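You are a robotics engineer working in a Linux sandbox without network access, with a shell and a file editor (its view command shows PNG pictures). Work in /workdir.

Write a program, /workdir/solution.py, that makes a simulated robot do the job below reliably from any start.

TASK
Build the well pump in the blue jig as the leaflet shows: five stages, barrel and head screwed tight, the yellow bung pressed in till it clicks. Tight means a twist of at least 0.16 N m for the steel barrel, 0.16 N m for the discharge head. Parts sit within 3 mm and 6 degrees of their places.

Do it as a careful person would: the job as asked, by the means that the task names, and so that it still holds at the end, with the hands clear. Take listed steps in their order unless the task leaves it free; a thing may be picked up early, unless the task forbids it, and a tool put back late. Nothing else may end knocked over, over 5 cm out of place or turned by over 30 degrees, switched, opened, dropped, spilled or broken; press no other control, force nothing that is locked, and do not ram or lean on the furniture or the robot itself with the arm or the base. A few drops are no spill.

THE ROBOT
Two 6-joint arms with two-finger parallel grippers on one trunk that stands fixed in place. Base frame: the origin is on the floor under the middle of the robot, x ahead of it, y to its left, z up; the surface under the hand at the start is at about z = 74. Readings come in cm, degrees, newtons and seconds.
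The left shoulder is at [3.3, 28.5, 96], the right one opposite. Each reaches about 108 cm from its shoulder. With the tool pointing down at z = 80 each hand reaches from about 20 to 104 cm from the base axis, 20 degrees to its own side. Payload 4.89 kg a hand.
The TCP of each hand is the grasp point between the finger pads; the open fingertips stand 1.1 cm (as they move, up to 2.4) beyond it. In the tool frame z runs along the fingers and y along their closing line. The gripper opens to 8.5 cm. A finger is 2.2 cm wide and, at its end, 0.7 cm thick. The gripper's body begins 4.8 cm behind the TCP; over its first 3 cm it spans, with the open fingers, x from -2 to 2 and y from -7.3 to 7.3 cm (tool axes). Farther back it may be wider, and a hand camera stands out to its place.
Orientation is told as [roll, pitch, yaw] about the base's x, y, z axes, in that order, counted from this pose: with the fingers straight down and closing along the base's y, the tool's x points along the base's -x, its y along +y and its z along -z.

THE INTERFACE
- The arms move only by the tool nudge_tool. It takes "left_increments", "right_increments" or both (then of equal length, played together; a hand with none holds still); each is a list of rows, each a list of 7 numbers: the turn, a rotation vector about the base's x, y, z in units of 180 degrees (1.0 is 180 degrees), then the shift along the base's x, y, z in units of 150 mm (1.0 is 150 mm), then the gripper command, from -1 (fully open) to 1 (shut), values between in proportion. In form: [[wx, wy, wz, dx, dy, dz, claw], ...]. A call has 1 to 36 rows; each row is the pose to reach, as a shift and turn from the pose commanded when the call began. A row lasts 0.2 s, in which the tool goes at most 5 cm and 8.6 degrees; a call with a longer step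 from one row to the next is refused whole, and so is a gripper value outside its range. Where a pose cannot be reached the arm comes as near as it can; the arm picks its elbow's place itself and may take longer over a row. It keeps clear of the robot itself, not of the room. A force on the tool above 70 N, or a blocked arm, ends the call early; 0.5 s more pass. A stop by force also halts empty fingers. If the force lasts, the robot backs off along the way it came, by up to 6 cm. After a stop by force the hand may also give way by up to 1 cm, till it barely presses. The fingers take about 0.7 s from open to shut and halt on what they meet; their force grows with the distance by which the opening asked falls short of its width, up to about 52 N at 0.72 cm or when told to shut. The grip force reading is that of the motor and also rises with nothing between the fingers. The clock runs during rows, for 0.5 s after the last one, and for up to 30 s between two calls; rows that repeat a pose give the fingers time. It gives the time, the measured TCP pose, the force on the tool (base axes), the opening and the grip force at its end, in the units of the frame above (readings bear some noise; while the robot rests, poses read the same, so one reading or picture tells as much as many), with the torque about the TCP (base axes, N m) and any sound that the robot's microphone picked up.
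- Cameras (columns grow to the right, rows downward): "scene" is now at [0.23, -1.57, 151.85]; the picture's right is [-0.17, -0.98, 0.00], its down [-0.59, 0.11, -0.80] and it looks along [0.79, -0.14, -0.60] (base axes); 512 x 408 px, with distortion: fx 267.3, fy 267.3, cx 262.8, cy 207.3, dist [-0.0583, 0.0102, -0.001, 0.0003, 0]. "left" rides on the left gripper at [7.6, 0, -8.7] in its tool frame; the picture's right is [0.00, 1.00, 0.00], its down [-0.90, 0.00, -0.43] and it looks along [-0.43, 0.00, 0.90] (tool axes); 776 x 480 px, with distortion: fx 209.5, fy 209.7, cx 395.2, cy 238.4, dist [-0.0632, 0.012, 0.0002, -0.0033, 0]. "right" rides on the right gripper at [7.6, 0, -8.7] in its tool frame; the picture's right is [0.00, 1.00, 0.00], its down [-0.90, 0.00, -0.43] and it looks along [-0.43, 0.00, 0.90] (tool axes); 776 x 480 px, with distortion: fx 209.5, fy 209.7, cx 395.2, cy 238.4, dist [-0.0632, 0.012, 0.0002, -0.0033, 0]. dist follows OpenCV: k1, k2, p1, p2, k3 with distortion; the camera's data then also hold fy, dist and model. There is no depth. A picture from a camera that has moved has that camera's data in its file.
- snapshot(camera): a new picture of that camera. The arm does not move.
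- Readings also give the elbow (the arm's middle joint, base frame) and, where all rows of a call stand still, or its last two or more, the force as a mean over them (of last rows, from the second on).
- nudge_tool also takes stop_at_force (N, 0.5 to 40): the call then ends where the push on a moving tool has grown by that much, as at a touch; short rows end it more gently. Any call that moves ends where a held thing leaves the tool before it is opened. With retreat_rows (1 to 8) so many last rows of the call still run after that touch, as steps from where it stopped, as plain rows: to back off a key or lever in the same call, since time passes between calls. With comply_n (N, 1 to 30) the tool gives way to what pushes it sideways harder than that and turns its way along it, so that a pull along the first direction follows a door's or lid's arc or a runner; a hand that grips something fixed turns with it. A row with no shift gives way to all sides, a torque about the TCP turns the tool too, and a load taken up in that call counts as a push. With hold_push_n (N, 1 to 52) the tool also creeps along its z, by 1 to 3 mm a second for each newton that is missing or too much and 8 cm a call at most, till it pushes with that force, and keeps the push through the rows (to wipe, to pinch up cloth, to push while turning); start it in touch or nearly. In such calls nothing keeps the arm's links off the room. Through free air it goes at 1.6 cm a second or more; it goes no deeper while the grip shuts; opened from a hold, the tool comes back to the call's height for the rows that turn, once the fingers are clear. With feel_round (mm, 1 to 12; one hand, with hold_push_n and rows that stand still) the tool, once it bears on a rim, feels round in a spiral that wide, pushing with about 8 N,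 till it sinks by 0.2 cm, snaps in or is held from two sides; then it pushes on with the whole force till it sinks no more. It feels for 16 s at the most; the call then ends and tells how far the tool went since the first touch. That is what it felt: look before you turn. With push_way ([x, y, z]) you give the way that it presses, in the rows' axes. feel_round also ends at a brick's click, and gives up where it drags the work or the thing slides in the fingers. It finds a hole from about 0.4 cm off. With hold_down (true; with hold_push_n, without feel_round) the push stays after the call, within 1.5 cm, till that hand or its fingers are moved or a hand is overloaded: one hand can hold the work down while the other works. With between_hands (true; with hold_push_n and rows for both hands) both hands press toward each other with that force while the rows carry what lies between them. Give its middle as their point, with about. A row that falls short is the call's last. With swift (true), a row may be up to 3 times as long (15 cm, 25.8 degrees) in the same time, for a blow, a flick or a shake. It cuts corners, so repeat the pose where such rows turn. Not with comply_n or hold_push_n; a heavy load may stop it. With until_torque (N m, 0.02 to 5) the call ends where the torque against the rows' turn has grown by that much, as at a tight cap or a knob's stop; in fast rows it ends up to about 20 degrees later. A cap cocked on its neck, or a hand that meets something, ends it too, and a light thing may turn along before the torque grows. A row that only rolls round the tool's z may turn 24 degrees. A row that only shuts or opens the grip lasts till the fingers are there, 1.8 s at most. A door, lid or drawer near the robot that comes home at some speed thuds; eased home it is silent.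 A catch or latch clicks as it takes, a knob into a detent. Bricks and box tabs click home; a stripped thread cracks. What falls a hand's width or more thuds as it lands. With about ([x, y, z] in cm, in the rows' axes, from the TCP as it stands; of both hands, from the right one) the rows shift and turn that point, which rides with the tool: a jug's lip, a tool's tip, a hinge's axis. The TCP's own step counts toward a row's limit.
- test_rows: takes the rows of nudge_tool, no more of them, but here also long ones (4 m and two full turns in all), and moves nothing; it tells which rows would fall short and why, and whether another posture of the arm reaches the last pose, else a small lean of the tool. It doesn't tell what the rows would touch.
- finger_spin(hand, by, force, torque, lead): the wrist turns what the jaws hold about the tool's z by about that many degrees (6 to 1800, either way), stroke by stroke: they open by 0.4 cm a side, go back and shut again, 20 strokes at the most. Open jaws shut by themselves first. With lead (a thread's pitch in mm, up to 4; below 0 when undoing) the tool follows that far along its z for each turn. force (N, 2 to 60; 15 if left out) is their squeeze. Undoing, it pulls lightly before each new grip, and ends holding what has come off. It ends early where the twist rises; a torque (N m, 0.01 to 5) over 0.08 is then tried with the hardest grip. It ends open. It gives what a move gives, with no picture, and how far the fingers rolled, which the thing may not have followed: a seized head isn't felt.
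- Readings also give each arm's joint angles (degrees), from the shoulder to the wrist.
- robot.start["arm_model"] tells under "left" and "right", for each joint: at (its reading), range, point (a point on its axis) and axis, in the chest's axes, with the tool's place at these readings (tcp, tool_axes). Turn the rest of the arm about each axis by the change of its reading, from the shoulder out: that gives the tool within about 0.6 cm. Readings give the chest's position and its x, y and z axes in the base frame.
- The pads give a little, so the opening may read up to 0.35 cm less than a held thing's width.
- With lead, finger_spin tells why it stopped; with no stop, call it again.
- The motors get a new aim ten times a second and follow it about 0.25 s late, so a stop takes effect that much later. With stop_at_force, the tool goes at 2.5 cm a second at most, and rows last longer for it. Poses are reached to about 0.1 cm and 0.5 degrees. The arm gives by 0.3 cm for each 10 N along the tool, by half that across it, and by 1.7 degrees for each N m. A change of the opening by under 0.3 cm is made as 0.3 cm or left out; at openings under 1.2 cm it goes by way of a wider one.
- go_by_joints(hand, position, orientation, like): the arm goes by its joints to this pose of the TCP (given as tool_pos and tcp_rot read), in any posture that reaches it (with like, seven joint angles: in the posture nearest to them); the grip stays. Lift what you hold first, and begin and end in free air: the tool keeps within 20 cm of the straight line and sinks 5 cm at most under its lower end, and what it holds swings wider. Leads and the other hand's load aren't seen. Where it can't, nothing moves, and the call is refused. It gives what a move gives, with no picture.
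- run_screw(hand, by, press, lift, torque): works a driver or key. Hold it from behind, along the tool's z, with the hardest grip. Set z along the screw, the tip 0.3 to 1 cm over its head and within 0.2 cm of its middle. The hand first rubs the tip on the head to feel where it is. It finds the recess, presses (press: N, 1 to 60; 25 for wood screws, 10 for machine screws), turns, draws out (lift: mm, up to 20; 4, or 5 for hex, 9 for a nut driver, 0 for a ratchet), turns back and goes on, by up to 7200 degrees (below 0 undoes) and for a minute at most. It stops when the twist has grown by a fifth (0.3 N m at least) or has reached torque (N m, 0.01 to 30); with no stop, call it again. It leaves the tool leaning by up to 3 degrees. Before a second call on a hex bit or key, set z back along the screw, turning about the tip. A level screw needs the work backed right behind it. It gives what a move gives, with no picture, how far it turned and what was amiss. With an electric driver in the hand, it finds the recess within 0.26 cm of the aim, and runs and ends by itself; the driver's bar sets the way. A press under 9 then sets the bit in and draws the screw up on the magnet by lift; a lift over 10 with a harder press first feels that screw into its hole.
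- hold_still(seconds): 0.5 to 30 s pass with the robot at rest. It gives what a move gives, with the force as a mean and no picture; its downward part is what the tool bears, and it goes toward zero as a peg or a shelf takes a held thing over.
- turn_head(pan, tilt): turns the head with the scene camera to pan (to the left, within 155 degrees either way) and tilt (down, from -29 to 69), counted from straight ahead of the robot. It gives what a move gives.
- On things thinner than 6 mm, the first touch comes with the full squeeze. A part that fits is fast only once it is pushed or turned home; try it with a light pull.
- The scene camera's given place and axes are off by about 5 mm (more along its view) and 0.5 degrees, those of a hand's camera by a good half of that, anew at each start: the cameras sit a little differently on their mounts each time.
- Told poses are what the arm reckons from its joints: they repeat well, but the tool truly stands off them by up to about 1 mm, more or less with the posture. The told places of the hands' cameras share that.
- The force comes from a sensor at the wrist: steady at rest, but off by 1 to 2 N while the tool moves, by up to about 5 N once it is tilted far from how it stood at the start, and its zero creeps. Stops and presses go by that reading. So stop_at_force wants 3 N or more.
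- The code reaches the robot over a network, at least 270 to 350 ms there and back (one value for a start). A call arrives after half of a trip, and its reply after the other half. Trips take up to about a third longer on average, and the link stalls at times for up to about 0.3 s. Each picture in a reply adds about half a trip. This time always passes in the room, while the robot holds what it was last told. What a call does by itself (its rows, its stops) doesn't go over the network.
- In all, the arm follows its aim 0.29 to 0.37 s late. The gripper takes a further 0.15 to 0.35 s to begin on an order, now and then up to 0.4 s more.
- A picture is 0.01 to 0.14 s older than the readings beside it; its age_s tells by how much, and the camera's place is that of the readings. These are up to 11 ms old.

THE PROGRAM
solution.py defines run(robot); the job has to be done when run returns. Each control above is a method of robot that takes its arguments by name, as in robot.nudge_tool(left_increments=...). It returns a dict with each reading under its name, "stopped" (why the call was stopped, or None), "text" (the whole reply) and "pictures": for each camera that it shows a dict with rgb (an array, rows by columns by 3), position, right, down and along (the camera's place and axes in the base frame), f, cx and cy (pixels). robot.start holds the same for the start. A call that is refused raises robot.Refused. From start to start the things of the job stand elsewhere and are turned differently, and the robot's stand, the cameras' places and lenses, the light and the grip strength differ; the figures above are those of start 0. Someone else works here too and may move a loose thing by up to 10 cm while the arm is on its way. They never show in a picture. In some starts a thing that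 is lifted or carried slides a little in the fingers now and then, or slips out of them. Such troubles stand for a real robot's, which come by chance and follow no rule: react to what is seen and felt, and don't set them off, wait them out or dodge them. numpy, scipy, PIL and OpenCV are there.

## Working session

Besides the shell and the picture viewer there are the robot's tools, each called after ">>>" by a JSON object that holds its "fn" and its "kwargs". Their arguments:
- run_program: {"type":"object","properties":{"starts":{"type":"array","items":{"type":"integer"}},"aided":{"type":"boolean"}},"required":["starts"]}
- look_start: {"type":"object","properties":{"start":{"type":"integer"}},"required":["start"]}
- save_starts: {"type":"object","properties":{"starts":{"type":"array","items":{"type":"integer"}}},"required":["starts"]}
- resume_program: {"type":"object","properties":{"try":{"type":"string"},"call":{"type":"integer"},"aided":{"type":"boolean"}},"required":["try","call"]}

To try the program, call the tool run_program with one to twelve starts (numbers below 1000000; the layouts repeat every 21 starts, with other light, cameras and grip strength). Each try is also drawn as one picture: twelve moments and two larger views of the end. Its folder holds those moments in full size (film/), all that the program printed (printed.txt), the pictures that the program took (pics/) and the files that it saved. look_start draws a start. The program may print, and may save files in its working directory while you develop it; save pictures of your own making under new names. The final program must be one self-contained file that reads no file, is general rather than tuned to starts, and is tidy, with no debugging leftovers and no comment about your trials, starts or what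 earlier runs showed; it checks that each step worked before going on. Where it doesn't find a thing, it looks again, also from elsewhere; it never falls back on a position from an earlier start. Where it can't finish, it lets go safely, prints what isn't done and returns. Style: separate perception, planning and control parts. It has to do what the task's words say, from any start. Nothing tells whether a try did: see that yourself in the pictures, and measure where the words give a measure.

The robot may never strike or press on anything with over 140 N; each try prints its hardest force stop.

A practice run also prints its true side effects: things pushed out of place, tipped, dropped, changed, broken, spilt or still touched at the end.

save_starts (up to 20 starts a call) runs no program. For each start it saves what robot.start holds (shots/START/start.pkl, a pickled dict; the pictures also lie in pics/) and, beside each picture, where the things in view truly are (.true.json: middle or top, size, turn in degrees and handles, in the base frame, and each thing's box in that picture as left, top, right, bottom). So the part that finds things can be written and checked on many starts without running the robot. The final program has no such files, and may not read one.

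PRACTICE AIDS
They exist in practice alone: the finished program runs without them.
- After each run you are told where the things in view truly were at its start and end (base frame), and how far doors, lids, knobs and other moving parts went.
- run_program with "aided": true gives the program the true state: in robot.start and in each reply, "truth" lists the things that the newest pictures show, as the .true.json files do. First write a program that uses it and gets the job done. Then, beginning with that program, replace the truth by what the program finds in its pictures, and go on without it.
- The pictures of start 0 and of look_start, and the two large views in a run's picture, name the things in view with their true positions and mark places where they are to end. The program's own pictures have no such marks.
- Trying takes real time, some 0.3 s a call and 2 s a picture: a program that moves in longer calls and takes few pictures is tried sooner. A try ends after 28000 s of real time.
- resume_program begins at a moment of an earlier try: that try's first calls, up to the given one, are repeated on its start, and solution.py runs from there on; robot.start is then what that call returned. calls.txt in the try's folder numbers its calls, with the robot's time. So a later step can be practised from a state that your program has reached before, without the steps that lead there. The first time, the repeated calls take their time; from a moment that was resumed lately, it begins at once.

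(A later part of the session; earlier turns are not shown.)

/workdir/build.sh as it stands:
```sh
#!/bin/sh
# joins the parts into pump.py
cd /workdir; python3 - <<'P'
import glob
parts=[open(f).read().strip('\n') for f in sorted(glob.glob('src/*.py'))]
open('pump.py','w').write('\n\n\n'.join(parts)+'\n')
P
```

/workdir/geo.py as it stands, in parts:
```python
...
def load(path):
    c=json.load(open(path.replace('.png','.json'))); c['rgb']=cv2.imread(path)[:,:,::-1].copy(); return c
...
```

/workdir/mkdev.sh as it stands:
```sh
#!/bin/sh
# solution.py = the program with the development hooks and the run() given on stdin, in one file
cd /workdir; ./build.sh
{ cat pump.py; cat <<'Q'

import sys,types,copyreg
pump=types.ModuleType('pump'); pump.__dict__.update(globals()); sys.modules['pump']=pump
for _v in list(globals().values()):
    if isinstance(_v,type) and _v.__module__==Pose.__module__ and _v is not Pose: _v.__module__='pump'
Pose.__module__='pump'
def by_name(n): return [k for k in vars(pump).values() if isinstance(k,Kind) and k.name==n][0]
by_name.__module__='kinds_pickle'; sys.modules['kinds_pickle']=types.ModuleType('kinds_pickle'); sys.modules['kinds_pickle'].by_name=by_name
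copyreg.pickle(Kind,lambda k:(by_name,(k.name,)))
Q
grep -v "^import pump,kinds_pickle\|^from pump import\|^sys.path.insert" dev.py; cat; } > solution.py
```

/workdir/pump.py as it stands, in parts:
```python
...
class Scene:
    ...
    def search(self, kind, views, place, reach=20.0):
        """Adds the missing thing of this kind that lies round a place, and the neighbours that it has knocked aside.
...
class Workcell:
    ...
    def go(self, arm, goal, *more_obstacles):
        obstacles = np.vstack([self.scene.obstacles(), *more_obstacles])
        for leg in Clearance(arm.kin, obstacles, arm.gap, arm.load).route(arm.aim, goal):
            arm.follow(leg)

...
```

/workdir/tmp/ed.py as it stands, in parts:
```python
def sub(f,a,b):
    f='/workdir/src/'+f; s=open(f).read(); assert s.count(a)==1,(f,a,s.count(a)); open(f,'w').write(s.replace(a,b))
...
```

```bash
cd /workdir && sed -n 790,820p runs/036_start136/log.txt | cut -c1-260; grep -n "tighten" runs/036_start13[68]/log.txt runs/036_start17*/log.txt | cut -c1-230 | tail -50
```

```text
937 t1845 l fit/screw/turn_to n7 tcp [85.98  5.81 95.05] az -91 off [-0.    0.05  0.  ] F [ 4.5 -1.9 -0.9] T [ 0.11  0.26 -0.14] gap 4.52 51.0 
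938 t1849 l screw/take_back/change_grip n9 tcp [85.37  5.58 95.06] az -47 off [-0.03  0.02  0.01] F [ 0.  -3.2 -0.9] T [0.33 0.03 0.15] gap 4.52 51.6 
939 t1856 l fit/screw/turn_to n31 tcp [86.    5.85 95.06] az -91 off [0.02 0.09 0.01] F [ 3.2 -2.1 -0.3] T [ 0.13  0.26 -0.04] gap 4.52 50.7 
940 t1861 l screw/take_back/change_grip n9 tcp [85.4   5.57 95.1 ] az -46 off [-0.    0.01  0.05] F [ 0.4 -3.2 -0.4] T [0.3  0.06 0.14] gap 4.52 51.2 
   # 941 stopped in row 16 (left hand): the torque grew by the amount asked; the commanded pose is now the measured one
941 t1867 l fit/screw/turn_to n31 tcp [85.65  5.72 95.09] az -65 off [-0.33 -0.04  0.04] F [ 0.5 -3.2 -0.9] T [0.3  0.09 0.12] gap 4.52 51.7 STOP row 16 
942 t1868 l screw/tighten/turn_to n1 tcp [85.68  5.71 95.1 ] az -65 off [0.05 0.   0.05] F [ 0.6 -3.4 -1. ] T [ 0.05 -0.06  0.59] gap 4.52 51.4 
943 t1869 l screw/tighten/turn_to n1 tcp [85.64  5.72 95.09] az -65 off [-0.    0.01  0.04] F [ 1.8 -3.4 -1. ] T [0.22 0.01 0.89] gap 4.52 50.6 
944 t1871 l rel2/release/let_go/set_gap n1 tcp [85.66  5.73 95.09] az -67 off [0.02 0.02 0.04] F [ 1.1 -3.  -0.8] T [0.28 0.1  0.03] gap 6.0 0.2 
945 t1872 l rel2/release/move n3 tcp [85.64  5.72 97.46] az -67 off [-0.    0.01 -0.04] F [ 1.2 -2.8 -1.3] T [0.21 0.12 0.  ] gap 6.0 0.1 
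947 LOOK l do2/do/rel2/release F [ 1.6 -2.8 -1.1] T [ 0.22  0.17 -0.03] gap 6.0
948 t1877 l rel2/release/move n6 tcp [82.43 13.04 97.5 ] az -67 off [-0.03 -0.01  0.03] F [ 1.6 -2.6 -0.5] T [ 0.29  0.18 -0.04] gap 6.0 0.1 
950 LOOK l do2/do/rel2/release F [ 1.6 -2.5 -0.4] T [ 0.27  0.17 -0.04] gap 6.0
RESULT 18 discharge head left part [85.97  4.95 90.03] True [([86.0, 5.0, 92.0], 48.0, 0, 89.8)]
DONE 18 real 1442 s
STATE b19 950
951 t1883 l travel/park/go n15 tcp [54.98 47.99 98.02] az -50 off [-0.02 -0.01  0.02] F [ 0.7 -3.  -0.9] T [0.3  0.07 0.13] gap 6.0 0.0 
952 t1886 r inspect/travel/go n10 tcp [ 70.43 -22.26  85.04] az 59 off [0.01 0.08 0.04] F [-1.2 -2.1  1.3] T [ 0.13 -0.04  0.05] gap 3.48 0.1 
954 LOOK r fetch/take/inspect/sight F [-1.1 -2.4  0.7] T [ 0.19 -0.05  0.06] gap 3.48
955 t1890 r grip/travel/go n2 tcp [ 71.51 -20.33  79.61] az 59 off [0.01 0.04 0.05] F [-1.1 -2.8  0.5] T [ 0.26 -0.05  0.07] gap 3.48 0.0 
957 LOOK r fetch/take/grip/sight F [-1.1 -2.9  0.8] T [ 0.26 -0.04  0.08] gap 3.48
958 t1893 r take/grip/move n1 tcp [ 71.49 -20.45  79.49] az 59 off [-0.01 -0.03 -0.07] F [-1.5 -2.9  0.9] T [ 0.25 -0.07  0.05] gap 3.48 0.1 
959 t1895 r fetch/take/grip/feel n6 tcp [ 71.5  -20.44  77.39] az 59 off [ 0.   -0.02 -0.07] F [-0.8 -2.4  0.9] T [0.18 0.01 0.1 ] gap 3.48 0.1 
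   # 960 stops so far: 1, the hardest at 70 N | stopped in row 1 (right hand): the force on the tool passed its limit at 70 N (the readings are from after the stop); the commanded pose is now the measured one
960 t1897 r take/grip/shut/set_gap n1 tcp [ 71.52 -20.5   77.74] az 59 off [ 0.02 -0.08  0.28] F [-3.2 -3.5  9.6] T [ 0.28 -0.03  0.09] gap 1.92 51.1 STOP row 1 (
   # 961 stops so far: 1, the hardest at 70 N
   # 962 stops so far: 1, the hardest at 70 N
962 t1900 r take/grip/move n4 part [ 71.88 -19.72  76.19] az 59 off [-0.02  0.04 -0.3 ] F [-1.3 -2.7 -0.3] T [ 0.29 -0.11  0.04] gap 1.92 51.8 
   # 963 stops so far: 1, the hardest at 70 N
964 LOOK r take/grip/check_hold/measure_hold F [-1.3 -2.2 -0.5] T [ 0.24 -0.12  0.  ] gap 1.92
   # 965 stops so far: 1, the hardest at 70 N
runs/036_start173/log.txt:707:842 t1675 r screw/tighten/turn_to n2 tcp [85.76 -0.92 89.53] az 75 off [ 0.    0.03 -0.07] F [ 0.6  0.4 -0.5] T [-0.09 -0.02  0.29] gap 5.98 48.5 
runs/036_start173/log.txt:708:843 t1676 r screw/tighten/turn_to n2 tcp [85.74 -0.92 89.53] az 74 off [-0.01  0.03 -0.07] F [ 0.6  2.5 -0.2] T [-0.04 -0.03  0.29] gap 5.98 48.2 
runs/036_start173/log.txt:709:844 t1678 r screw/tighten/turn_to n2 tcp [85.75 -0.95 89.58] az 73 off [ 0.01 -0.01 -0.02] F [1.4 3.1 0. ] T [-0.04 -0.03  0.28] gap 5.98 48.0 
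runs/036_start173/log.txt:710:845 t1679 r screw/tighten/turn_to n2 tcp [85.74 -0.93 89.58] az 73 off [ 0.02  0.01 -0.02] F [ 1.2  1.5 -0.2] T [-0.07 -0.02  0.28] gap 5.98 48.4 
runs/036_start173/log.txt:711:846 t1681 r screw/tighten/turn_to n2 tcp [85.74 -0.94 89.58] az 73 off [ 0.03 -0.   -0.02] F [ 2.5  2.6 -0.1] T [-0.04 -0.01  0.81] gap 5.98 48.7 
runs/036_start173/log.txt:795:935 t1933 r screw/tighten/turn_to n1 tcp [85.79 -0.93 95.21] az 79 off [-0.02 -0.05  0.09] F [-1.3 -1.1  2.2] T [-0.15  0.08  0.02] gap 4.52 48.0 
runs/036_start173/log.txt:796:936 t1935 r screw/tighten/turn_to n1 tcp [85.83 -0.89 95.2 ] az 79 off [ 0.03 -0.01  0.08] F [-3.6 -1.2  1.5] T [-0.09 -0.1   0.1 ] gap 4.52 48.7 
runs/036_start173/log.txt:797:937 t1936 r screw/tighten/turn_to n1 tcp [85.8  -0.92 95.2 ] az 78 off [ 0.01 -0.04  0.08] F [-0.8  0.5  1.9] T [-0.08  0.04  0.08] gap 4.52 48.2 
runs/036_start173/log.txt:798:938 t1937 r screw/tighten/turn_to n1 tcp [85.81 -0.9  95.2 ] az 77 off [ 0.03 -0.02  0.08] F [-0.9 -1.8  2.7] T [-0.11 -0.1   0.12] gap 4.52 48.8 
runs/036_start173/log.txt:799:939 t1939 r screw/tighten/turn_to n2 tcp [85.8  -0.91 95.2 ] az 77 off [ 0.03 -0.03  0.08] F [-0.5  0.1  2.2] T [ 0.   -0.13  0.13] gap 4.52 48.6 
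runs/036_start173/log.txt:800:940 t1940 r screw/tighten/turn_to n2 tcp [85.79 -0.91 95.2 ] az 76 off [ 0.03 -0.04  0.08] F [-0.2  0.4  3. ] T [-0.05 -0.15  0.13] gap 4.52 48.3 
runs/036_start173/log.txt:801:941 t1942 r screw/tighten/turn_to n2 tcp [85.78 -0.9  95.2 ] az 75 off [ 0.03 -0.03  0.08] F [-0.2  0.7  2.6] T [-0.11 -0.06  0.18] gap 4.52 48.4 
runs/036_start174/log.txt:645:771 t1425 r screw/tighten/turn_to n2 tcp [ 86.38 -10.86  89.72] az 112 off [-0.02 -0.04 -0.04] F [-0.2 -1.8 -1.3] T [ 0.26 -0.09  0.  ] gap 6.05 63.0 
runs/036_start174/log.txt:646:772 t1426 r screw/tighten/turn_to n2 tcp [ 86.36 -10.86  89.72] az 111 off [-0.03 -0.04 -0.04] F [ 0.2 -1.6 -1.3] T [ 0.22 -0.11  0.08] gap 6.05 63.2 
runs/036_start174/log.txt:647:773 t1428 r screw/tighten/turn_to n2 tcp [ 86.35 -10.86  89.72] az 111 off [-0.03 -0.03 -0.04] F [ 0.4 -1.8 -1.5] T [ 0.27 -0.11  0.07] gap 6.05 63.4 
runs/036_start174/log.txt:648:774 t1429 r screw/tighten/turn_to n2 tcp [ 86.34 -10.86  89.72] az 110 off [-0.03 -0.03 -0.04] F [ 0.1 -1.9 -1.6] T [ 0.29 -0.14  0.08] gap 6.05 63.5 
runs/036_start174/log.txt:649:775 t1430 r screw/tighten/turn_to n2 tcp [ 86.3  -10.87  89.7 ] az 109 off [-0.06 -0.03 -0.06] F [ 0.5 -1.8 -1.4] T [ 0.24 -0.09  0.11] gap 6.05 63.1 
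runs/036_start174/log.txt:650:776 t1432 r screw/tighten/turn_to n2 tcp [ 86.29 -10.87  89.7 ] az 109 off [-0.06 -0.03 -0.06] F [ 0.7 -1.8 -1.7] T [ 0.27 -0.07  0.12] gap 6.05 63.8 
runs/036_start174/log.txt:651:777 t1433 r screw/tighten/turn_to n2 tcp [ 86.28 -10.86  89.71] az 108 off [-0.06 -0.01 -0.05] F [ 0.4 -1.2 -1.6] T [ 0.22 -0.1   0.1 ] gap 6.05 63.3 
runs/036_start174/log.txt:652:778 t1434 r screw/tighten/turn_to n2 tcp [ 86.26 -10.88  89.7 ] az 107 off [-0.07 -0.03 -0.06] F [ 0.4 -1.6 -1.3] T [ 0.25 -0.11  0.11] gap 6.05 63.6 
runs/036_start174/log.txt:653:779 t1436 r screw/tighten/turn_to n2 tcp [ 86.27 -10.86  89.71] az 107 off [-0.04 -0.01 -0.05] F [ 0.1 -3.6 -1.5] T [ 0.24 -0.04  0.13] gap 6.05 63.0 
runs/036_start174/log.txt:654:780 t1437 r screw/tighten/turn_to n2 tcp [ 86.25 -10.87  89.71] az 106 off [-0.05 -0.01 -0.05] F [ 0.  -1.6 -1.1] T [ 0.23 -0.14  0.11] gap 6.05 63.4 
runs/036_start174/log.txt:655:781 t1438 r screw/tighten/turn_to n2 tcp [ 86.25 -10.89  89.72] az 105 off [-0.04 -0.03 -0.04] F [-0.1 -1.8 -1.1] T [ 0.22 -0.12  0.1 ] gap 6.05 63.0 
runs/036_start174/log.txt:656:782 t1440 r screw/tighten/turn_to n2 tcp [ 86.24 -10.89  89.72] az 104 off [-0.04 -0.03 -0.04] F [ 0.3 -1.8 -1.2] T [ 0.23 -0.11  0.11] gap 6.05 63.6 
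runs/036_start174/log.txt:657:783 t1441 r screw/tighten/turn_to n2 tcp [ 86.23 -10.89  89.72] az 104 off [-0.04 -0.02 -0.04] F [ 0.2 -1.8 -1.3] T [ 0.23 -0.1   0.13] gap 6.05 63.1 
runs/036_start174/log.txt:658:784 t1442 r screw/tighten/turn_to n2 tcp [ 86.24 -10.87  89.72] az 103 off [-0.02  0.   -0.04] F [-0.3 -3.1 -1.5] T [ 0.16 -0.1   0.12] gap 6.05 63.2 
runs/036_start174/log.txt:659:785 t1444 r screw/tighten/turn_to n2 tcp [ 86.21 -10.88  89.72] az 103 off [-0.04 -0.01 -0.04] F [ 0.4 -1.6 -1.5] T [ 0.25 -0.11  0.4 ] gap 6.05 63.1 
runs/036_start174/log.txt:720:851 t1626 r screw/tighten/turn_to n1 tcp [ 85.83 -10.83  95.06] az 76 off [ 0.01 -0.04 -0.04] F [-0.4 -0.5 -1.5] T [ 0.14 -0.1   0.13] gap 4.51 64.4 
runs/036_start174/log.txt:721:852 t1628 r screw/tighten/turn_to n1 tcp [ 85.81 -10.83  95.06] az 75 off [-0.   -0.04 -0.04] F [-0.1 -0.7 -1.2] T [ 0.13 -0.06  0.15] gap 4.51 64.5 
runs/036_start174/log.txt:722:853 t1629 r screw/tighten/turn_to n1 tcp [ 85.8  -10.83  95.06] az 75 off [-0.   -0.04 -0.04] F [ 0.4 -0.7 -1.3] T [ 0.18 -0.09  0.15] gap 4.51 64.0 
runs/036_start174/log.txt:723:854 t1630 r screw/tighten/turn_to n1 tcp [ 85.79 -10.83  95.06] az 74 off [-0.   -0.04 -0.04] F [ 0.3 -0.4 -1.1] T [ 0.12 -0.08  0.15] gap 4.51 63.9 
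runs/036_start174/log.txt:724:855 t1631 r screw/tighten/turn_to n1 tcp [ 85.79 -10.82  95.06] az 73 off [ 0.01 -0.04 -0.04] F [-0.1 -0.4 -1.1] T [ 0.11 -0.08  0.16] gap 4.51 63.7 
runs/036_start174/log.txt:725:856 t1632 r screw/tighten/turn_to n1 tcp [ 85.78 -10.82  95.06] az 73 off [ 0.01 -0.04 -0.04] F [ 0.2 -0.3 -1.1] T [ 0.1  -0.08  0.16] gap 4.51 64.3 
runs/036_start174/log.txt:726:857 t1633 r screw/tighten/turn_to n1 tcp [ 85.77 -10.82  95.06] az 72 off [ 0.01 -0.04 -0.04] F [ 0.1 -0.1 -0.8] T [ 0.09 -0.09  0.17] gap 4.51 64.6 
runs/036_start174/log.txt:727:858 t1634 r screw/tighten/turn_to n1 tcp [ 85.76 -10.79  95.05] az 72 off [ 0.01 -0.02 -0.05] F [ 0.3 -0.1 -0.9] T [ 0.1  -0.07  0.19] gap 4.51 63.7 
runs/036_start174/log.txt:728:859 t1636 r screw/tighten/turn_to n2 tcp [ 85.74 -10.78  95.05] az 71 off [-0.   -0.01 -0.05] F [ 0.5 -0.3 -1.2] T [ 0.12 -0.06  0.2 ] gap 4.51 63.3 
runs/036_start174/log.txt:729:860 t1637 r screw/tighten/turn_to n2 tcp [ 85.74 -10.78  95.05] az 70 off [ 0.01 -0.01 -0.05] F [-0.2 -0.4 -1.1] T [ 0.1  -0.08  0.2 ] gap 4.51 64.1 
runs/036_start174/log.txt:730:861 t1638 r screw/tighten/turn_to n2 tcp [ 85.73 -10.78  95.05] az 69 off [ 0.01 -0.01 -0.05] F [ 0.2 -0.3 -1.2] T [ 0.11 -0.09  0.21] gap 4.51 63.7 
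runs/036_start174/log.txt:731:862 t1640 r screw/tighten/turn_to n2 tcp [ 85.72 -10.77  95.05] az 69 off [ 0.   -0.01 -0.05] F [ 0.8 -0.6 -1.1] T [ 0.11 -0.05  0.23] gap 4.51 64.1 
runs/036_start174/log.txt:732:863 t1641 r screw/tighten/turn_to n2 tcp [ 85.71 -10.77  95.05] az 68 off [ 0.   -0.01 -0.05] F [ 0.6 -0.3 -0.9] T [ 0.05 -0.03  0.24] gap 4.51 63.9 
runs/036_start174/log.txt:733:864 t1642 r screw/tighten/turn_to n2 tcp [ 85.71 -10.77  95.04] az 67 off [ 0.01 -0.02 -0.06] F [ 0.3 -0.2 -1. ] T [ 0.09 -0.07  0.23] gap 4.51 64.5 
runs/036_start174/log.txt:734:865 t1644 r screw/tighten/turn_to n2 tcp [ 85.7  -10.76  95.04] az 67 off [ 0.01 -0.01 -0.06] F [ 0.2 -0.3 -1.2] T [ 0.09 -0.07  0.23] gap 4.51 63.8 
runs/036_start174/log.txt:735:866 t1645 r screw/tighten/turn_to n2 tcp [ 85.7  -10.76  95.04] az 66 off [ 0.02 -0.01 -0.06] F [ 0.  -0.4 -1.1] T [ 0.11 -0.07  0.23] gap 4.51 64.2 
runs/036_start174/log.txt:736:867 t1646 r screw/tighten/turn_to n1 tcp [ 85.68 -10.75  95.04] az 65 off [ 0.01 -0.01 -0.06] F [ 0.4 -0.2 -1. ] T [ 0.17 -0.13  0.23] gap 4.51 64.9 
runs/036_start174/log.txt:737:868 t1647 r screw/tighten/turn_to n1 tcp [ 85.67 -10.75  95.04] az 65 off [ 0.01 -0.01 -0.06] F [ 0.5 -0.4 -1. ] T [ 0.14 -0.06  0.26] gap 4.51 64.1 
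runs/036_start174/log.txt:738:869 t1649 r screw/tighten/turn_to n1 tcp [ 85.67 -10.74  95.04] az 64 off [ 0.02 -0.   -0.06] F [-0.1 -0.6 -1.7] T [ 0.09 -0.1   0.22] gap 4.51 63.7 
runs/036_start174/log.txt:739:870 t1650 r screw/tighten/turn_to n1 tcp [ 85.66 -10.73  95.04] az 63 off [ 0.02  0.   -0.06] F [-0.6 -1.  -2.3] T [ 0.09 -0.13  0.21] gap 4.51 64.5 
runs/036_start174/log.txt:740:871 t1651 r screw/tighten/turn_to n1 tcp [ 85.66 -10.73  95.04] az 62 off [ 0.03 -0.   -0.06] F [-1.4 -1.2 -2.3] T [ 0.1  -0.09  0.25] gap 4.51 64.1 
runs/036_start174/log.txt:741:872 t1653 r screw/tighten/turn_to n2 tcp [ 85.64 -10.74  95.06] az 62 off [ 0.02 -0.02 -0.04] F [-1.1 -1.1 -2.5] T [ 0.12 -0.11  0.24] gap 4.51 63.8 
runs/036_start174/log.txt:742:873 t1654 r screw/tighten/turn_to n1 tcp [ 85.62 -10.75  95.06] az 62 off [ 0.01 -0.03 -0.04] F [ 0.8  0.7 -2.5] T [ 0.16 -0.1   0.51] gap 4.51 64.1 
```

```bash
cd /workdir && sed -n 95,226p src/b_shapes.py; sed -n 1,150p src/e_plan.py
```

```text
    def height(self):
        return self.profile[-1][1]

    @property
    def grip_width(self):
        return self.grip[0]

    @property
    def is_long(self):
        return self.height > 10.0

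    @property
    def is_flat(self):
        return self.height < self.radius

    @cached_property
    def rims(self):
        """Points on the lower and the upper rim of each cylinder."""
        ring, feet = heading(np.arange(0, 360, 18.0)), (0.0, *(top for _, top in self.profile))
        return np.array([np.vstack([ring * radius + UP * foot, ring * radius + UP * top])
                         for (radius, top), foot in zip(self.profile, feet)])

    @cached_property
    def flip(self):
        """The part turned end for end, in its own axes."""
        return Pose(UP * self.height, turn([1, 0, 0], 180))

    @cached_property
    def rests(self):
        """The tilts at which it can lie by itself: on a side of its section's hull, with its bulk over that side."""
        section = self.rims[:, [0, 10, 20, 30]][..., [0, 2]]
        bulk = np.average(section.mean(1), 0, np.ptp(section[..., 0], axis=1) ** 2 * np.ptp(section[..., 1], axis=1))
        corners = section.reshape(-1, 2)[ConvexHull(section.reshape(-1, 2)).vertices]
        return sorted({round(math.degrees(math.acos(unit(b - a)[0]))) for a, b in zip(corners, np.roll(corners, -1, 0))
                       if min((bulk - a) @ unit(b - a), (b - bulk) @ unit(b - a)) > 0.04 * self.height + 0.1})

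    def resting(self, rot, place):
        """The pose with these axes in which it touches the bench's level, with its middle over the place."""
        foot = (place - rot[:, 2] * self.height / 2) * LEVEL
        return Pose(foot + UP * (BENCH - (self.rims @ rot[2]).min()), rot)


HOUSING = Kind("suction housing", 1, ((3.9, 0.2), (3.0, 1.0), (2.76, 5.0), (2.3, 5.2)),
               (("grey", 1.9, 5.2, 0.8), ("thing", 2.5, 5.0, 0.8), ("thing", 2.4, 1.0, 0.8), ("bench", 5.0, 2.0, 0.5)),
               ((2.76, 5.0, RED, ""), (1.11, 5.2, -RED, "")), (5.5, 2.2, 0.6))
BAND = Kind("strainer band", 1, ((3.0, 2.0),),
            (("thing", 2.9, 2.0, 0.55), ("bench", 1.7, 1.2, 0.7), ("bench", 3.9, 1.2, 0.6)),
            ((3.0, 2.0, RED, ""), (2.77, 2.0, -RED, "")), (6.0, 0.25, 0.5), bore=2.77)
IMPELLER = Kind("impeller", 5, ((2.2, 0.85), (0.8, 1.6)),
                (("pale", 1.7, 0.85, 0.85), ("bench", 3.0, 0.6, 0.6), ("shade", 0.2, 1.6, 0.4)),
                ((2.21, 0.85, RED, ""), (1.18, 0.85, -RED, ""), (0.8, 1.6, RED, "")),
                (4.4, 0.12, 0.22), colours=("grey",))
DIFFUSER = Kind("diffuser", 5, ((2.75, 1.7), (2.45, 1.95)),
                (("black", 2.3, 1.8, 0.8), ("black", 1.5, 1.7, 0.8), ("bench", 3.7, 1.0, 0.6)),
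                ((2.75, 1.7, RED - GREEN, "far"), (2.75, 0.0, RED - GREEN, "near"), (0.9, 1.25, 2 * GREEN - RED, "")),
                (5.5, 0.2, 0.4), colours=("black",))
BUSH = Kind("bronze bush", 1, ((0.75, 1.4),),
            (("warm", 0.58, 1.4, 0.7), ("shade", 0.1, 1.4, 0.4), ("bench", 1.6, 0.8, 0.75)),
            ((0.72, 1.4, RED, ""), (0.43, 1.4, -RED, "")), (1.5, 0.3, 0.35), colours=BRONZE)
SEAT = Kind("valve seat", 1, ((2.75, 1.2), (1.05, 2.0)),
            (("blue", 2.2, 1.2, 0.85), ("bench", 3.6, 0.7, 0.6)),
            ((2.74, 1.2, BLUE - RED, "far"), (2.72, 1.2, BLUE, "near"), (1.67, 1.2, -BLUE, ""), (0.77, 2.0, -BLUE, "")),
            (5.5, 0.15, 0.35), colours=("blue",))
POPPET = Kind("valve poppet", 1, ((2.0, 0.4), (1.35, 1.9)),
              (("red", 1.6, 0.5, 0.85), ("red", 0.6, 1.9, 0.85), ("bench", 2.9, 0.6, 0.6)),
              ((2.0, 0.4, RED - GREEN, "far"), (2.0, 0.0, RED - GREEN, "near"), (1.25, 1.9, RED, "")),
              (2.7, 0.65, 0.4), colours=("red", "black"))
SPRING = Kind("valve spring", 1, ((1.65, 1.7),),
              (("thing", 1.57, 0.9, 0.45), ("bench", 0.6, 0.9, 0.7), ("bench", 2.6, 0.9, 0.7)),
              ((1.62, 1.55, GREY, "far"), (1.62, 0.2, GREY, "near"), (1.46, 1.55, -GREY, "near"), (1.46, 0.2, -GREY, "far")),
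              (3.3, 0.15, 0.35), bore=1.48)
HEAD = Kind("discharge head", 1, ((2.75, 1.1), (3.0, 2.15), (2.35, 4.3)),
            (("warm", 1.8, 4.3, 0.8), ("brass", 2.7, 2.2, 0.5), ("shade", 0.8, 4.3, 0.7), ("bench", 4.2, 2.0, 0.5)),
            ((1.38, 4.3, -RED, ""), (3.0, 2.15, RED - GREEN, "far")), (4.5, 2.75, 0.55), flats=45.0, colours=BRONZE)
BUNG = Kind("yellow bung", 1, ((1.38, 0.55), (1.85, 0.78), (1.0, 2.0)),
            (("brass", 1.4, 0.8, 0.85), ("brass", 0.4, 2.0, 0.85), ("bench", 2.7, 0.8, 0.6)),
            ((1.82, 0.76, RED - BLUE, "far"), (1.82, 0.76, RED, "near"), (0.94, 2.0, RED + GREEN + BLUE, "")),
            (2.0, 0.9, 0.35), colours=("brass",))
SHAFT = Kind("pump shaft", 1, ((0.82, 4.0), (0.54, 12.4), (0.38, 14.0)),
             (("pale", 0.1, 14.0, 0.5), ("grey", 0.68, 4.0, 0.4), ("dull", 0.75, 14.0, 0.45)),
             ((0.32, 14.0, RED, ""),), (1.0, 7.5, 0.6))
BARREL = Kind("steel barrel", 1, ((3.0, 12.2),),
              (("grey", 2.9, 12.2, 0.3), ("shade", 2.0, 12.2, 0.9), ("bench", 3.7, 12.2, 0.5)),
              ((3.0, 12.2, RED, ""), (2.8, 12.2, -RED, "")), (6.0, 8.7, 0.55), bore=2.8, lean=42.0)
STAND = Kind("shaft stand", 1, ((3.3, 3.0),),
             (("pale", 1.7, 3.0, 0.7), ("pale", 2.2, 3.0, 0.7), ("bench", 4.3, 2.0, 0.5)), colours=BRONZE)
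JIG = Kind("jig", 1, ((8.0, 1.8),), (("blue", 4.7, 0.8, 0.85), ("blue", 2.0, 0.8, 0.85), ("bench", 8.6, 0.5, 0.45)))
LOOSE_KINDS = (SEAT, POPPET, BUNG, DIFFUSER, IMPELLER, HEAD, HOUSING, STAND, SHAFT, BARREL, BAND, SPRING, BUSH)
REVERSIBLE = (BARREL, BAND, BUSH, SPRING)
MIRRORING = (HOUSING, SHAFT, BARREL, BAND, BUSH)
SHAFT_IN_STAND = 0.4


@dataclass(eq=False)
class Thing:
    """A thing on the bench; the pose is that of its foot, with z along its axis.

    either_way: its ends look alike, and nothing is known yet of which is its foot.
    tumbled: it has fallen anyhow, and is known by its silhouette alone.
    """
    kind: Kind
    pose: Pose
    score: float = 1.0
    either_way: bool = False
    tumbled: bool = False

    @property
    def middle(self):
        return self.pose.apply(UP * self.kind.height / 2)

    @property
    def standing(self):
        return self.pose.tilt < 1.0 and not self.tumbled

    @property
    def top(self):
        return self.solid()[:, 2].max()

    def surface(self):
        return self.pose.apply(cylinder_points(self.kind.radius, self.kind.height))

    def solid(self):
        ring = heading(np.arange(0, 360, 30.0)) * self.kind.radius * 1.03
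        return self.pose.apply(np.vstack([ring, ring + UP * self.kind.height]))

    def distance(self, other):
        """The level distance between the two things' axes."""
        mine, theirs = (t.pose.apply(UP * np.linspace(0.1, 0.9, 9)[:, None] * t.kind.height) for t in (self, other))
        return np.linalg.norm((mine[:, None] - theirs)[..., :2], axis=-1).min()


@dataclass(frozen=True)
ARM_RADIUS = 7.0
CARRYING_HEIGHT = 3.0
MOST_LEAN = 68.0
HANDOVER_GAP = 6.0
OTHER_HAND = {"left": "right", "right": "left"}


@dataclass
class Load:
    """A thing in the fingers, with its pose in tool axes, measured or only guessed, and its width between the pads.

    sag: how much lower it may hang than that pose says.
    """
    kind: Kind
    in_tool: Pose
    width: float
    measured: bool = True
    sag: float = 0.0

    @property
    def way(self):
        """The azimuth toward which the fingers point, in the thing's own axes."""
        return azimuth_of(self.in_tool.rot[2])

    @property
    def lean(self):
        """How far the fingers lean from upright when the thing stands on its foot."""
        return 180.0 - self.in_tool.tilt

    @property
    def opening(self):
        """The gap at which the fingers come to the thing and leave it."""
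        return min(self.width + (2.5 if self.kind.is_long else 1.5), 8.5)

    def flipped(self):
        """The same hold, with the thing's other end counted as its foot."""
        return replace(self, in_tool=self.in_tool @ self.kind.flip)

    def tool_for(self, pose):
        return pose @ self.in_tool.inverse()

    def solid(self):
        solid = Thing(self.kind, self.in_tool).solid()
        return np.vstack([solid, solid - self.in_tool.axis * self.sag]) if self.sag else solid


@lru_cache(maxsize=None)
def hand_faces(gap):
    return [ConvexHull(solid).equations for solid in gripper_solids(gap) + WRIST_SOLIDS]


def distance_to(faces, points):
    """About how near the points come to a convex solid."""
    return np.max(points @ faces[:, :3].T + faces[:, 3], 1).min(initial=10.0)


class Clearance:
    """Tells how near an arm, its hand and its load come to the obstacles."""

    def __init__(self, kin, obstacles, gap, load=None):
        self.kin, self.obstacles, self.load = kin, obstacles, load
        self.most_strain = 0.0
        self.faces = hand_faces(round(gap, 1)) + ([ConvexHull(load.solid()).equations] if load else [])
        self.corners = np.vstack(WRIST_SOLIDS + gripper_solids(gap)[::2] + ([load.solid()] if load else []))

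    def at(self, pose):
        """The least distance; far below zero where the pose is out of reach."""
        joints = self.kin.solve(pose)
        if self.kin.strain(joints) > self.most_strain:
            return -10.0
        near = pose.inverse().apply(self.obstacles[np.linalg.norm(self.obstacles - pose.pos, axis=1) < 22])
        room = [distance_to(faces, near) for faces in self.faces]
        links = np.vstack([self.kin.chain(joints)[1], pose.pos - 20 * pose.axis])
        for a, b in zip(links, links[1:]):
            along = np.clip((self.obstacles - a) @ (b - a) / ((b - a) @ (b - a)), 0, 1)
            room.append(np.linalg.norm(self.obstacles - a - along[:, None] * (b - a), axis=1).min() - ARM_RADIUS)
        return min(*room, links[:, 2].min() - ARM_RADIUS - BENCH, pose.apply(self.corners)[:, 2].min() - BENCH)

    def along(self, poses):
        least = 10.0
        for pose in poses:
            least = min(least, self.at(pose))
            if least < -5:
                break
        return least

    def carrying_height(self, pose, needed):
        """The least height of the tool, over the same place, at which it has about the needed room."""
        lowest = pose.shifted(UP * (BENCH + CARRYING_HEIGHT - pose.apply(self.load.solid())[:, 2].min()))
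        costs = []
        for rise in np.arange(0.0, 30.0, 0.75):
            lack = max(needed - self.at(lowest.shifted(UP * rise)), 0.0)
            costs.append((rise + 20.0 * lack, lowest.pos[2] + rise))
            if not lack:
                break
        return min(costs)[1]

    def low_route(self, start, goal, bow):
        """Poses, on a way bowed sideways so far, that keep the load close over the bench and over what stands on it."""
        poses = [start] + self.kin.swing(start, goal, 2.0)
        index, aside = np.arange(len(poses)), cross(UP, unit((goal.pos - start.pos) * LEVEL))
        poses = [pose.shifted(aside * bow * math.sin(math.pi * k / index[-1])) for k, pose in enumerate(poses)]
        needed = np.minimum(2.0, np.minimum(self.at(start) + 0.4 * index, self.at(goal) + 0.4 * index[::-1]) - 0.4)
        heights = np.array([start.pos[2], *map(self.carrying_height, poses[1:-1], needed[1:]), goal.pos[2]])
        ramped = np.max(heights - 1.5 * np.maximum(np.abs(index - index[:, None]) - 1, 0), 1)
        corners = [start, *(pose.shifted(UP * (z - pose.pos[2])) for pose, z in zip(poses, ramped)), goal]
        rows = [row for a, b in zip(corners, corners[1:]) for row in line(a, b, 2.6, 8.1)]
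        return rows if self.along(rows) > min(needed.min(), 0.8) else None

    def lowest_route(self, start, goal):
        """The low route that goes round what is tall rather than over it, or None if none is clear."""
        options = []
        for bow in (0.0, 5.0, -5.0, 10.0, -10.0):
            rows = self.low_route(start, goal, bow)
            if rows:
                options.append((np.mean([row.pos[2] for row in rows]) + 0.25 * abs(bow), rows))
                if options[-1][0] < max(start.pos[2], goal.pos[2]) + 1.5:
                    break
        return min(options, key=lambda option: option[0])[1] if options else None

    def route(self, start, goal):
        """Legs, each a list of poses, from start to goal: up, across and down, as low as is safe."""
        self.most_strain = 1.0 + max(self.kin.strain(self.kin.solve(pose)) for pose in (start, goal))
        low = self.load and np.linalg.norm((goal.pos - start.pos)[:2]) > 1.0 and self.lowest_route(start, goal)
        if low:
            return [low]
        needed = min(2.5, self.at(start) - 0.2, self.at(goal) - 0.2)
        options = []
        for height in (0.0, 83.0, 86.0, 90.0, 95.0, 100.0, 106.0, 112.0):
            up, down = self.kin.raised(start, height), self.kin.raised(goal, height)
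            legs = [line(start, up), self.kin.swing(up, down), line(down, goal)]
            room = min(self.along(legs[0] + legs[2]), self.along(legs[1]) - (1.0 if len(legs[1]) > 3 else 0.0))
            legs = [leg for leg, a, b in zip(legs, (start, None, down), (up, None, goal))
                    if a is None or np.linalg.norm(a.pos - b.pos) > 0.01]
            if room >= needed:
                return legs
            options.append((room, legs))
        room, legs = max(options, key=lambda option: option[0])
        if room < min(needed, 0.0) - 0.5:
            raise Trouble("no free way for the arm")
        return legs


def held_as(kind, lean, height, inset, camera_under):
    """The load when the thing is upright and the pads' lowest corners are at that height, inset behind its axis."""
    rot = leaning(0.0, lean)
    corner = rot @ np.array([-PAD_HALF_WIDTH, 0.0, tip_length(kind.grip_width)])
    tool = Pose(np.array([-inset, 0.0, height]) - corner, rot).spun(180.0 * camera_under)
    return Load(kind, tool.inverse(), kind.grip_width)
```

```bash
cd /workdir && python3 - <<'E'
import re,glob,collections
import numpy as np
rows=collections.defaultdict(list)
for f in sorted(glob.glob('/workdir/runs/0[123]*/log.txt')):
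    step=-1; prev=None
    for l in open(f):
        m=re.match(r'STATE b(\d+)',l)
        if m: step=int(m.group(1))
        m=re.search(r'(\d+) t\d+ (\w) (\S+) n\d+ \w+ \[\s*([-\d.]+)\s+([-\d.]+)\s+([-\d.]+)\s*\].*F \[\s*([-\d.]+)\s+([-\d.]+)\s+([-\d.]+)\s*\].* gap ([\d.]+)',l)
        if not m: continue
        if m.group(3).endswith('shut/set_gap') and prev:
            rows[step].append((float(m.group(9))-prev[1],prev[0],float(m.group(6))-prev[0],float(m.group(10)),f[14:26],m.group(1),'STOP' in l))
        prev=(float(m.group(6)),float(m.group(9)))
for s in sorted(rows):
    a=np.array([r[0] for r in rows[s]]); print(s,len(a),'dFz pct 50/90/max',np.percentile(a,[50,90,100]).round(0),'stops',sum(r[-1] for r in rows[s]))
for r in sorted(rows[19],key=lambda r:r[1]): print('%.0f z%.2f dz%.2f gap%.2f'%r[:4],*r[4:])
E
```

```text
-1 74 dFz pct 50/90/max [0. 0. 3.] stops 0
0 356 dFz pct 50/90/max [ 0.  2. 10.] stops 2
1 67 dFz pct 50/90/max [0. 2. 4.] stops 0
2 10 dFz pct 50/90/max [0. 0. 0.] stops 0
3 30 dFz pct 50/90/max [0. 2. 3.] stops 0
4 32 dFz pct 50/90/max [0. 0. 3.] stops 0
5 32 dFz pct 50/90/max [0. 0. 1.] stops 0
6 31 dFz pct 50/90/max [0. 2. 3.] stops 0
7 37 dFz pct 50/90/max [0. 3. 4.] stops 0
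8 28 dFz pct 50/90/max [0. 1. 3.] stops 0
9 30 dFz pct 50/90/max [0. 2. 3.] stops 0
10 29 dFz pct 50/90/max [0. 1. 3.] stops 0
11 28 dFz pct 50/90/max [0. 0. 1.] stops 0
12 27 dFz pct 50/90/max [0. 0. 3.] stops 0
13 28 dFz pct 50/90/max [0. 1. 1.] stops 0
14 25 dFz pct 50/90/max [0. 0. 2.] stops 0
15 28 dFz pct 50/90/max [0. 0. 1.] stops 0
16 26 dFz pct 50/90/max [0. 1. 2.] stops 0
17 61 dFz pct 50/90/max [0. 1. 4.] stops 0
18 25 dFz pct 50/90/max [0. 1. 3.] stops 0
19 17 dFz pct 50/90/max [2. 3. 9.] stops 1
9 z77.39 dz0.35 gap1.92 036_start136 960 True
2 z77.43 dz0.14 gap1.92 036_start138 928 False
3 z77.43 dz0.15 gap1.97 036_start173 957 False
3 z77.45 dz0.14 gap1.94 019_start24/ 941 False
2 z77.45 dz0.09 gap1.96 021_start64/ 1117 False
2 z77.45 dz0.18 gap1.92 023_start109 1095 False
3 z77.46 dz0.11 gap1.96 023_start108 1207 False
2 z77.46 dz0.10 gap1.96 036_start169 989 False
2 z77.47 dz0.08 gap1.96 023_start110 1107 False
3 z77.47 dz0.14 gap1.92 036_start174 889 False
1 z77.48 dz0.06 gap1.95 021_start63/ 1000 False
3 z77.48 dz0.13 gap1.96 023_start109 1017 False
2 z77.48 dz0.04 gap1.97 025_start31/ 996 False
2 z77.48 dz0.12 gap1.92 036_start172 912 False
3 z77.49 dz0.11 gap1.92 036_start170 922 False
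2 z77.49 dz0.13 gap1.92 036_start39/ 953 False
2 z77.50 dz0.10 gap1.92 036_start171 956 False
```

```bash
cd /workdir && grep -l "shut/set_gap.*STOP" runs/0[123]*/log.txt | while read f; do echo $f; grep -B2 "shut/set_gap.*STOP" $f | cut -c1-220; done; python3 - <<'E'
import sys
sys.path.insert(0,'tmp')
from ed import *
sub('b_shapes.py','(2.0, 0.9, 0.35), colours=("brass",))','(2.0, 1.05, 0.35), colours=("brass",))')
E
./mkdev.sh <<'P'
def run(robot):
    b=load(robot,'036_start136','b19')
    for a in b.cell.arms.values(): a.reply=robot.start
    go(b,first=False)
P
```

```text
runs/020_start42/log.txt
599 t1111 r fetch/take/grip/feel n7 part [ 80.98 -16.64  76.93] az 70 off [ 0.06 -0.04 -0.02] F [-0.7 -2.1  0.2] T [ 0.31 -0.03  0.01] gap 6.0 0.6 
   # 600 stops so far: 5, the hardest at 102 N
600 t1114 r take/grip/shut/set_gap n1 part [ 81.01 -16.82  77.4 ] az 71 off [ 0.1  -0.23  0.46] F [-2.1 -6.   9.9] T [0.37 0.21 0.01] gap 4.61 45.6 STOP 
runs/020_start49/log.txt
656 t1258 l bring_out/take/grip/feel n11 tcp [76.47  6.44 77.06] az -155 off [ 0.04  0.01 -0.07] F [-1.3 -1.4  2.2] T [ 0.26 -0.37  0.01] gap 4.81 0.1 
   # 657 stopped in row 1 (left hand): the held thing left the tool; the commanded pose is now the measured one
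657 t1260 l take/grip/shut/set_gap n1 tcp [76.51  6.45 77.26] az -155 off [0.08 0.02 0.13] F [-1.8 -1.6  3.2] T [ 0.25 -0.43  0.01] gap 0.0 39.5 STOP row 1 (
runs/036_start136/log.txt
959 t1895 r fetch/take/grip/feel n6 tcp [ 71.5  -20.44  77.39] az 59 off [ 0.   -0.02 -0.07] F [-0.8 -2.4  0.9] T [0.18 0.01 0.1 ] gap 3.48 0.1 
   # 960 stops so far: 1, the hardest at 70 N | stopped in row 1 (right hand): the force on the tool passed its limit at 70 N (the readings are from after the stop); the commanded pose is now the measured one
960 t1897 r take/grip/shut/set_gap n1 tcp [ 71.52 -20.5   77.74] az 59 off [ 0.02 -0.08  0.28] F [-3.2 -3.5  9.6] T [ 0.28 -0.03  0.09] gap 1.92 51.1 STOP row 1 (
```

>>> {"fn": "resume_program", "kwargs": {"try": "036_start136", "call": 950, "aided": true}}

```text
start 136: the program ran to its end; ended at 1944 s after 39 calls; force stops 0; side effects: none; picture: runs/037_start136/film.png
truly, at the start (base frame, cm): suction housing middle [82.4, 22.9, 76.6], turned -31.0 degrees; strainer band middle [80.3, -4.4, 75.0], turned 62.0 degrees; pump shaft middle [94.5, 30.0, 81.4], turned -90.0 degrees; stage impeller middle [91.4, -5.3, 74.8], turned -1.0 degrees; stage diffuser middle [74.1, 10.7, 75.0], turned -48.0 degrees; stage impeller middle [80.2, 43.8, 74.8], turned 167.0 degrees; stage diffuser middle [69.4, -2.6, 75.0], turned -83.0 degrees; stage impeller middle [70.0, 19.0, 74.8], turned 178.0 degrees; stage diffuser middle [95.8, -16.0, 75.0], turned -98.0 degrees; stage impeller middle [105.0, 31.6, 74.8], turned 11.0 degrees; stage diffuser middle [83.7, -31.4, 75.0], turned -20.0 degrees; stage impeller middle [84.5, 31.5, 74.8], turned -80.0 degrees; stage diffuser middle [69.3, -27.9, 75.0], turned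 -49.0 degrees; bronze bush middle [90.9, 14.1, 74.7], turned -74.0 degrees; valve seat middle [94.0, 41.2, 75.0], turned 95.0 degrees; valve poppet middle [74.5, 33.3, 74.9], turned 102.0 degrees
truly, at the end (base frame, cm): suction housing middle [86.0, 5.0, 77.6], turned -1.0 degrees; strainer band middle [86.0, 4.9, 77.6], turned 88.0 degrees; valve poppet middle [86.0, 4.9, 90.6], turned 82.0 degrees; valve spring middle [86.0, 4.9, 91.0], turned -44.0 degrees; steel barrel middle [86.0, 5.0, 84.8], turned 122.0 degrees; discharge head middle [86.0, 5.0, 92.0], turned 48.0 degrees; transit bung middle [86.0, 5.0, 94.5], turned -110.0 degrees
BUILT
```

```bash
cd /workdir && cp tmp/pump_035.py solution.py; grep -v "^   # .*stops so far" runs/037_start136/log.txt | cut -c1-210; echo; grep -A40 "^960" runs/036_start136/log.txt | grep -v "stops so far: 1, the hardest at 70 N$" | grep "lower\|press\|heard" | cut -c1-210
```

```text
STATE b19 950
951 t1883 l travel/park/go n15 tcp [54.96 47.96 97.97] az -50 off [-0.04 -0.04 -0.03] F [ 0.7 -3.  -1. ] T [0.3  0.06 0.14] gap 6.0 0.0 
952 t1886 r inspect/travel/go n10 tcp [ 70.45 -22.34  85.04] az 59 off [0.03 0.   0.04] F [-1.  -2.6  1. ] T [ 0.2  -0.02  0.08] gap 3.48 0.2 
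954 LOOK r fetch/take/inspect/sight F [-1.1 -2.3  1.1] T [ 0.18 -0.02  0.06] gap 3.48
955 t1890 r grip/travel/go n2 tcp [ 71.51 -20.37  79.52] az 59 off [ 0.    0.02 -0.04] F [-1.7 -2.6  0.6] T [ 0.23 -0.12  0.03] gap 3.48 0.1 
957 LOOK r fetch/take/grip/sight F [-1.  -2.7  0.6] T [ 0.23 -0.04  0.08] gap 3.48
958 t1893 r take/grip/move n1 tcp [ 71.49 -20.49  79.62] az 58 off [ 0.01 -0.07  0.06] F [-0.9 -2.6  0.2] T [ 0.25 -0.04  0.07] gap 3.48 0.0 
959 t1895 r fetch/take/grip/feel n5 tcp [ 71.49 -20.45  77.64] az 59 off [ 0.01 -0.03  0.03] F [-0.9 -2.6  1.1] T [0.19 0.   0.1 ] gap 3.48 0.0 
960 t1897 r take/grip/shut/set_gap n1 tcp [ 71.49 -20.45  77.63] az 59 off [ 0.01 -0.03  0.02] F [-1.  -2.6  0.7] T [ 0.21 -0.03  0.07] gap 1.96 52.1 
962 t1900 r take/grip/move n4 part [ 71.89 -19.78  76.46] az 59 off [ 0.   -0.04 -0.04] F [-0.9 -2.6  0. ] T [ 0.26 -0.05  0.06] gap 1.96 51.7 
964 LOOK r take/grip/check_hold/measure_hold F [-1.  -2.7 -0.4] T [ 0.28 -0.08  0.05] gap 1.96
965 t1905 r line_up/travel/go n12 part [82.55 -4.37 78.13] az 70 off [-0.08  0.08  0.03] F [-1.6 -3.6  0.2] T [ 0.35 -0.12  0.  ] gap 1.96 51.5 
966 t1907 r line_up/travel/go n5 part [82.56 -4.47 95.21] az 70 off [-0.07 -0.02  0.11] F [-0.6 -2.4 -0.8] T [ 0.29 -0.03  0.03] gap 1.96 51.6 
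968 LOOK r fit/line_up/check_hold/measure_hold F [-0.4 -2.4 -0.4] T [0.27 0.   0.05] gap 1.96
969 t1911 r fit/line_up/move n3 part [84.36  0.38 95.12] az 70 off [0.02 0.09 0.02] F [-1.3 -2.4  0.4] T [ 0.19 -0.06  0.  ] gap 1.96 52.2 
971 LOOK r fit/line_up/check_hold/measure_hold F [-1.3 -2.4  0.9] T [ 0.15 -0.07 -0.01] gap 1.96
972 t1915 r fit/line_up/move n5 part [85.98  5.04 94.54] az 71 off [ 0.02  0.03 -0.06] F [-0.6 -2.3  0.5] T [0.18 0.   0.04] gap 1.96 52.1 
974 LOOK r fit/line_up/check_hold/measure_hold F [-1.1 -2.3  0.9] T [ 0.15 -0.05  0.  ] gap 1.96
975 t1920 r fit/low2/lower/feel n13 part [85.96  4.96 93.64] az 71 off [-0.03 -0.04  0.52] F [-1.7 -2.4  2.3] T [ 0.15 -0.12 -0.03] gap 1.96 51.7 STOP row 13 
976 t1922 r low2/lower/push/feel n5 part [85.95  4.97 93.64] az 71 off [0.   0.   0.58] F [-1.6 -2.1  1.8] T [ 0.15 -0.13 -0.03] gap 1.96 52.5 STOP row 4 (
LEFT 19 0.02
977 t1924 r fit/press/move n4 part [85.97  4.97 93.63] az 70 off [-0.01 -0.01  0.43] F [-1.9 -2.3  7.5] T [ 0.19 -0.15 -0.03] gap 1.96 51.8 
978 t1925 r fit/press/move n4 part [85.99  4.96 93.61] az 70 off [ 0.   -0.03  0.86] F [-1.9 -2.1 15.2] T [ 0.24 -0.12 -0.01] gap 1.96 51.7 
979 t1927 r fit/press/move n4 part [86.05  4.97 93.6 ] az 70 off [ 0.05 -0.04  1.29] F [-2.5 -1.8 21. ] T [ 0.33 -0.13 -0.01] gap 1.96 52.3 
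   # 980 heard: snap
980 t1929 r fit/press/move n4 part [86.04  4.99 93.51] az 70 off [ 0.04 -0.04  1.65] F [-3.  -1.8 27.9] T [0.47 0.05 0.02] gap 1.96 51.9 
981 t1930 r fit/press/move n4 part [86.01  4.98 93.52] az 71 off [ 0.05 -0.01  0.02] F [-1.8 -2.4  3.5] T [ 0.39 -0.16  0.  ] gap 1.96 51.8 
982 t1932 r rel2/release/let_go/set_gap n1 tcp [85.71  4.15 97.08] az 71 off [ 0.02  0.01 -0.04] F [-1.7 -2.6  0.6] T [ 0.23 -0.13 -0.04] gap 3.56 0.2 
983 t1933 r rel2/release/move n2 tcp [85.7   4.15 98.96] az 71 off [ 0.01  0.01 -0.01] F [-1.1 -1.7  0.1] T [ 0.16 -0.07 -0.01] gap 3.56 0.1 
985 LOOK r do2/do/rel2/release F [-0.7 -2.   0.1] T [ 0.18 -0.03  0.02] gap 3.56
986 t1938 r rel2/release/move n6 tcp [83.06 -3.35 98.99] az 71 off [-0.02  0.06  0.04] F [-0.9 -1.7  0.5] T [ 0.11 -0.03  0.  ] gap 3.56 0.1 
988 LOOK r do2/do/rel2/release F [-0.9 -1.9  1.1] T [ 0.09 -0.02  0.01] gap 3.56
RESULT 19 yellow bung right part [86.01  4.98 93.52] True []
DONE 19 real 139 s
989 t1944 r finish/park/go n18 tcp [ 55.06 -48.06  98.  ] az 50 off [ 0.06 -0.06  0.  ] F [-0.2 -2.6  0.9] T [0.23 0.08 0.17] gap 3.56 0.0 

978 t1923 r fit/low2/lower/feel n13 part [86.02  4.99 93.6 ] az 70 off [-0.02 -0.02  0.48] F [-1.2 -2.4  1.4] T [0.12 0.04 0.06] gap 1.92 51.6 STOP row 11 
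979 t1924 r low2/lower/push/feel n5 part [86.02  4.99 93.6 ] az 70 off [0.   0.   0.56] F [-1.3 -2.8  1.5] T [ 0.15 -0.06  0.01] gap 1.92 51.8 STOP row 4 (
980 t1926 r fit/press/move n4 part [86.02  5.   93.59] az 70 off [-0.01 -0.01  0.43] F [-1.4 -2.7  7.2] T [ 0.27 -0.08  0.01] gap 1.92 52.2 
981 t1928 r fit/press/move n4 part [86.02  5.01 93.58] az 70 off [-0.02 -0.01  0.87] F [-1.3 -3.8 14.7] T [ 0.3  -0.04  0.02] gap 1.92 51.6 
982 t1930 r fit/press/move n4 part [86.06  5.01 93.57] az 70 off [-0.01 -0.03  1.3 ] F [-2.1 -3.4 21.2] T [ 0.35 -0.04  0.05] gap 1.92 51.9 
983 t1932 r fit/press/move n4 part [86.04  5.03 93.48] az 70 off [-0.02 -0.02  1.66] F [-3.3 -3.4 27.7] T [ 0.39 -0.12 -0.02] gap 1.92 52.3 
984 t1933 r fit/press/move n4 part [86.01  5.03 93.52] az 71 off [0.   0.05 0.06] F [-2.4 -4.1  1.8] T [ 0.11 -0.25  0.  ] gap 1.92 51.6 
```

```bash
cd /workdir && ./build.sh && cp pump.py solution.py && cp pump.py tmp/pump_038.py && diff tmp/pump_035.py solution.py; python3 tmp/lint.py solution.py | tail -2; python3 -c "import solution; print('ok')"; grep -n -i "open(\|pickle\|truth\|start [0-9]\|trial\|debug" solution.py; sed -n 1,30p solution.py
```

```text
313c313
<             (2.0, 0.9, 0.35), colours=("brass",))
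---
>             (2.0, 1.05, 0.35), colours=("brass",))
unused []
long lines 0 lines 2423
ok
"""Builds the well pump in the blue jig.

Units are cm, degrees and newtons; places are in the robot's base frame.
The file has five parts: geometry, the parts' shapes, perception, planning and control.
"""
import copy
import itertools
import math
from dataclasses import dataclass, field, replace
from functools import cached_property, lru_cache

import cv2
import numpy as np
from scipy import ndimage
from scipy.spatial import ConvexHull, cKDTree
from scipy.spatial.transform import Rotation

# ======================================================================================
# Geometry
# ======================================================================================

UP = np.array([0.0, 0.0, 1.0])
LEVEL = np.array([1.0, 1.0, 0.0])
TOOL_DOWN = np.diag([-1.0, 1.0, -1.0])


class Trouble(Exception):
    """A step that could not be done."""
```

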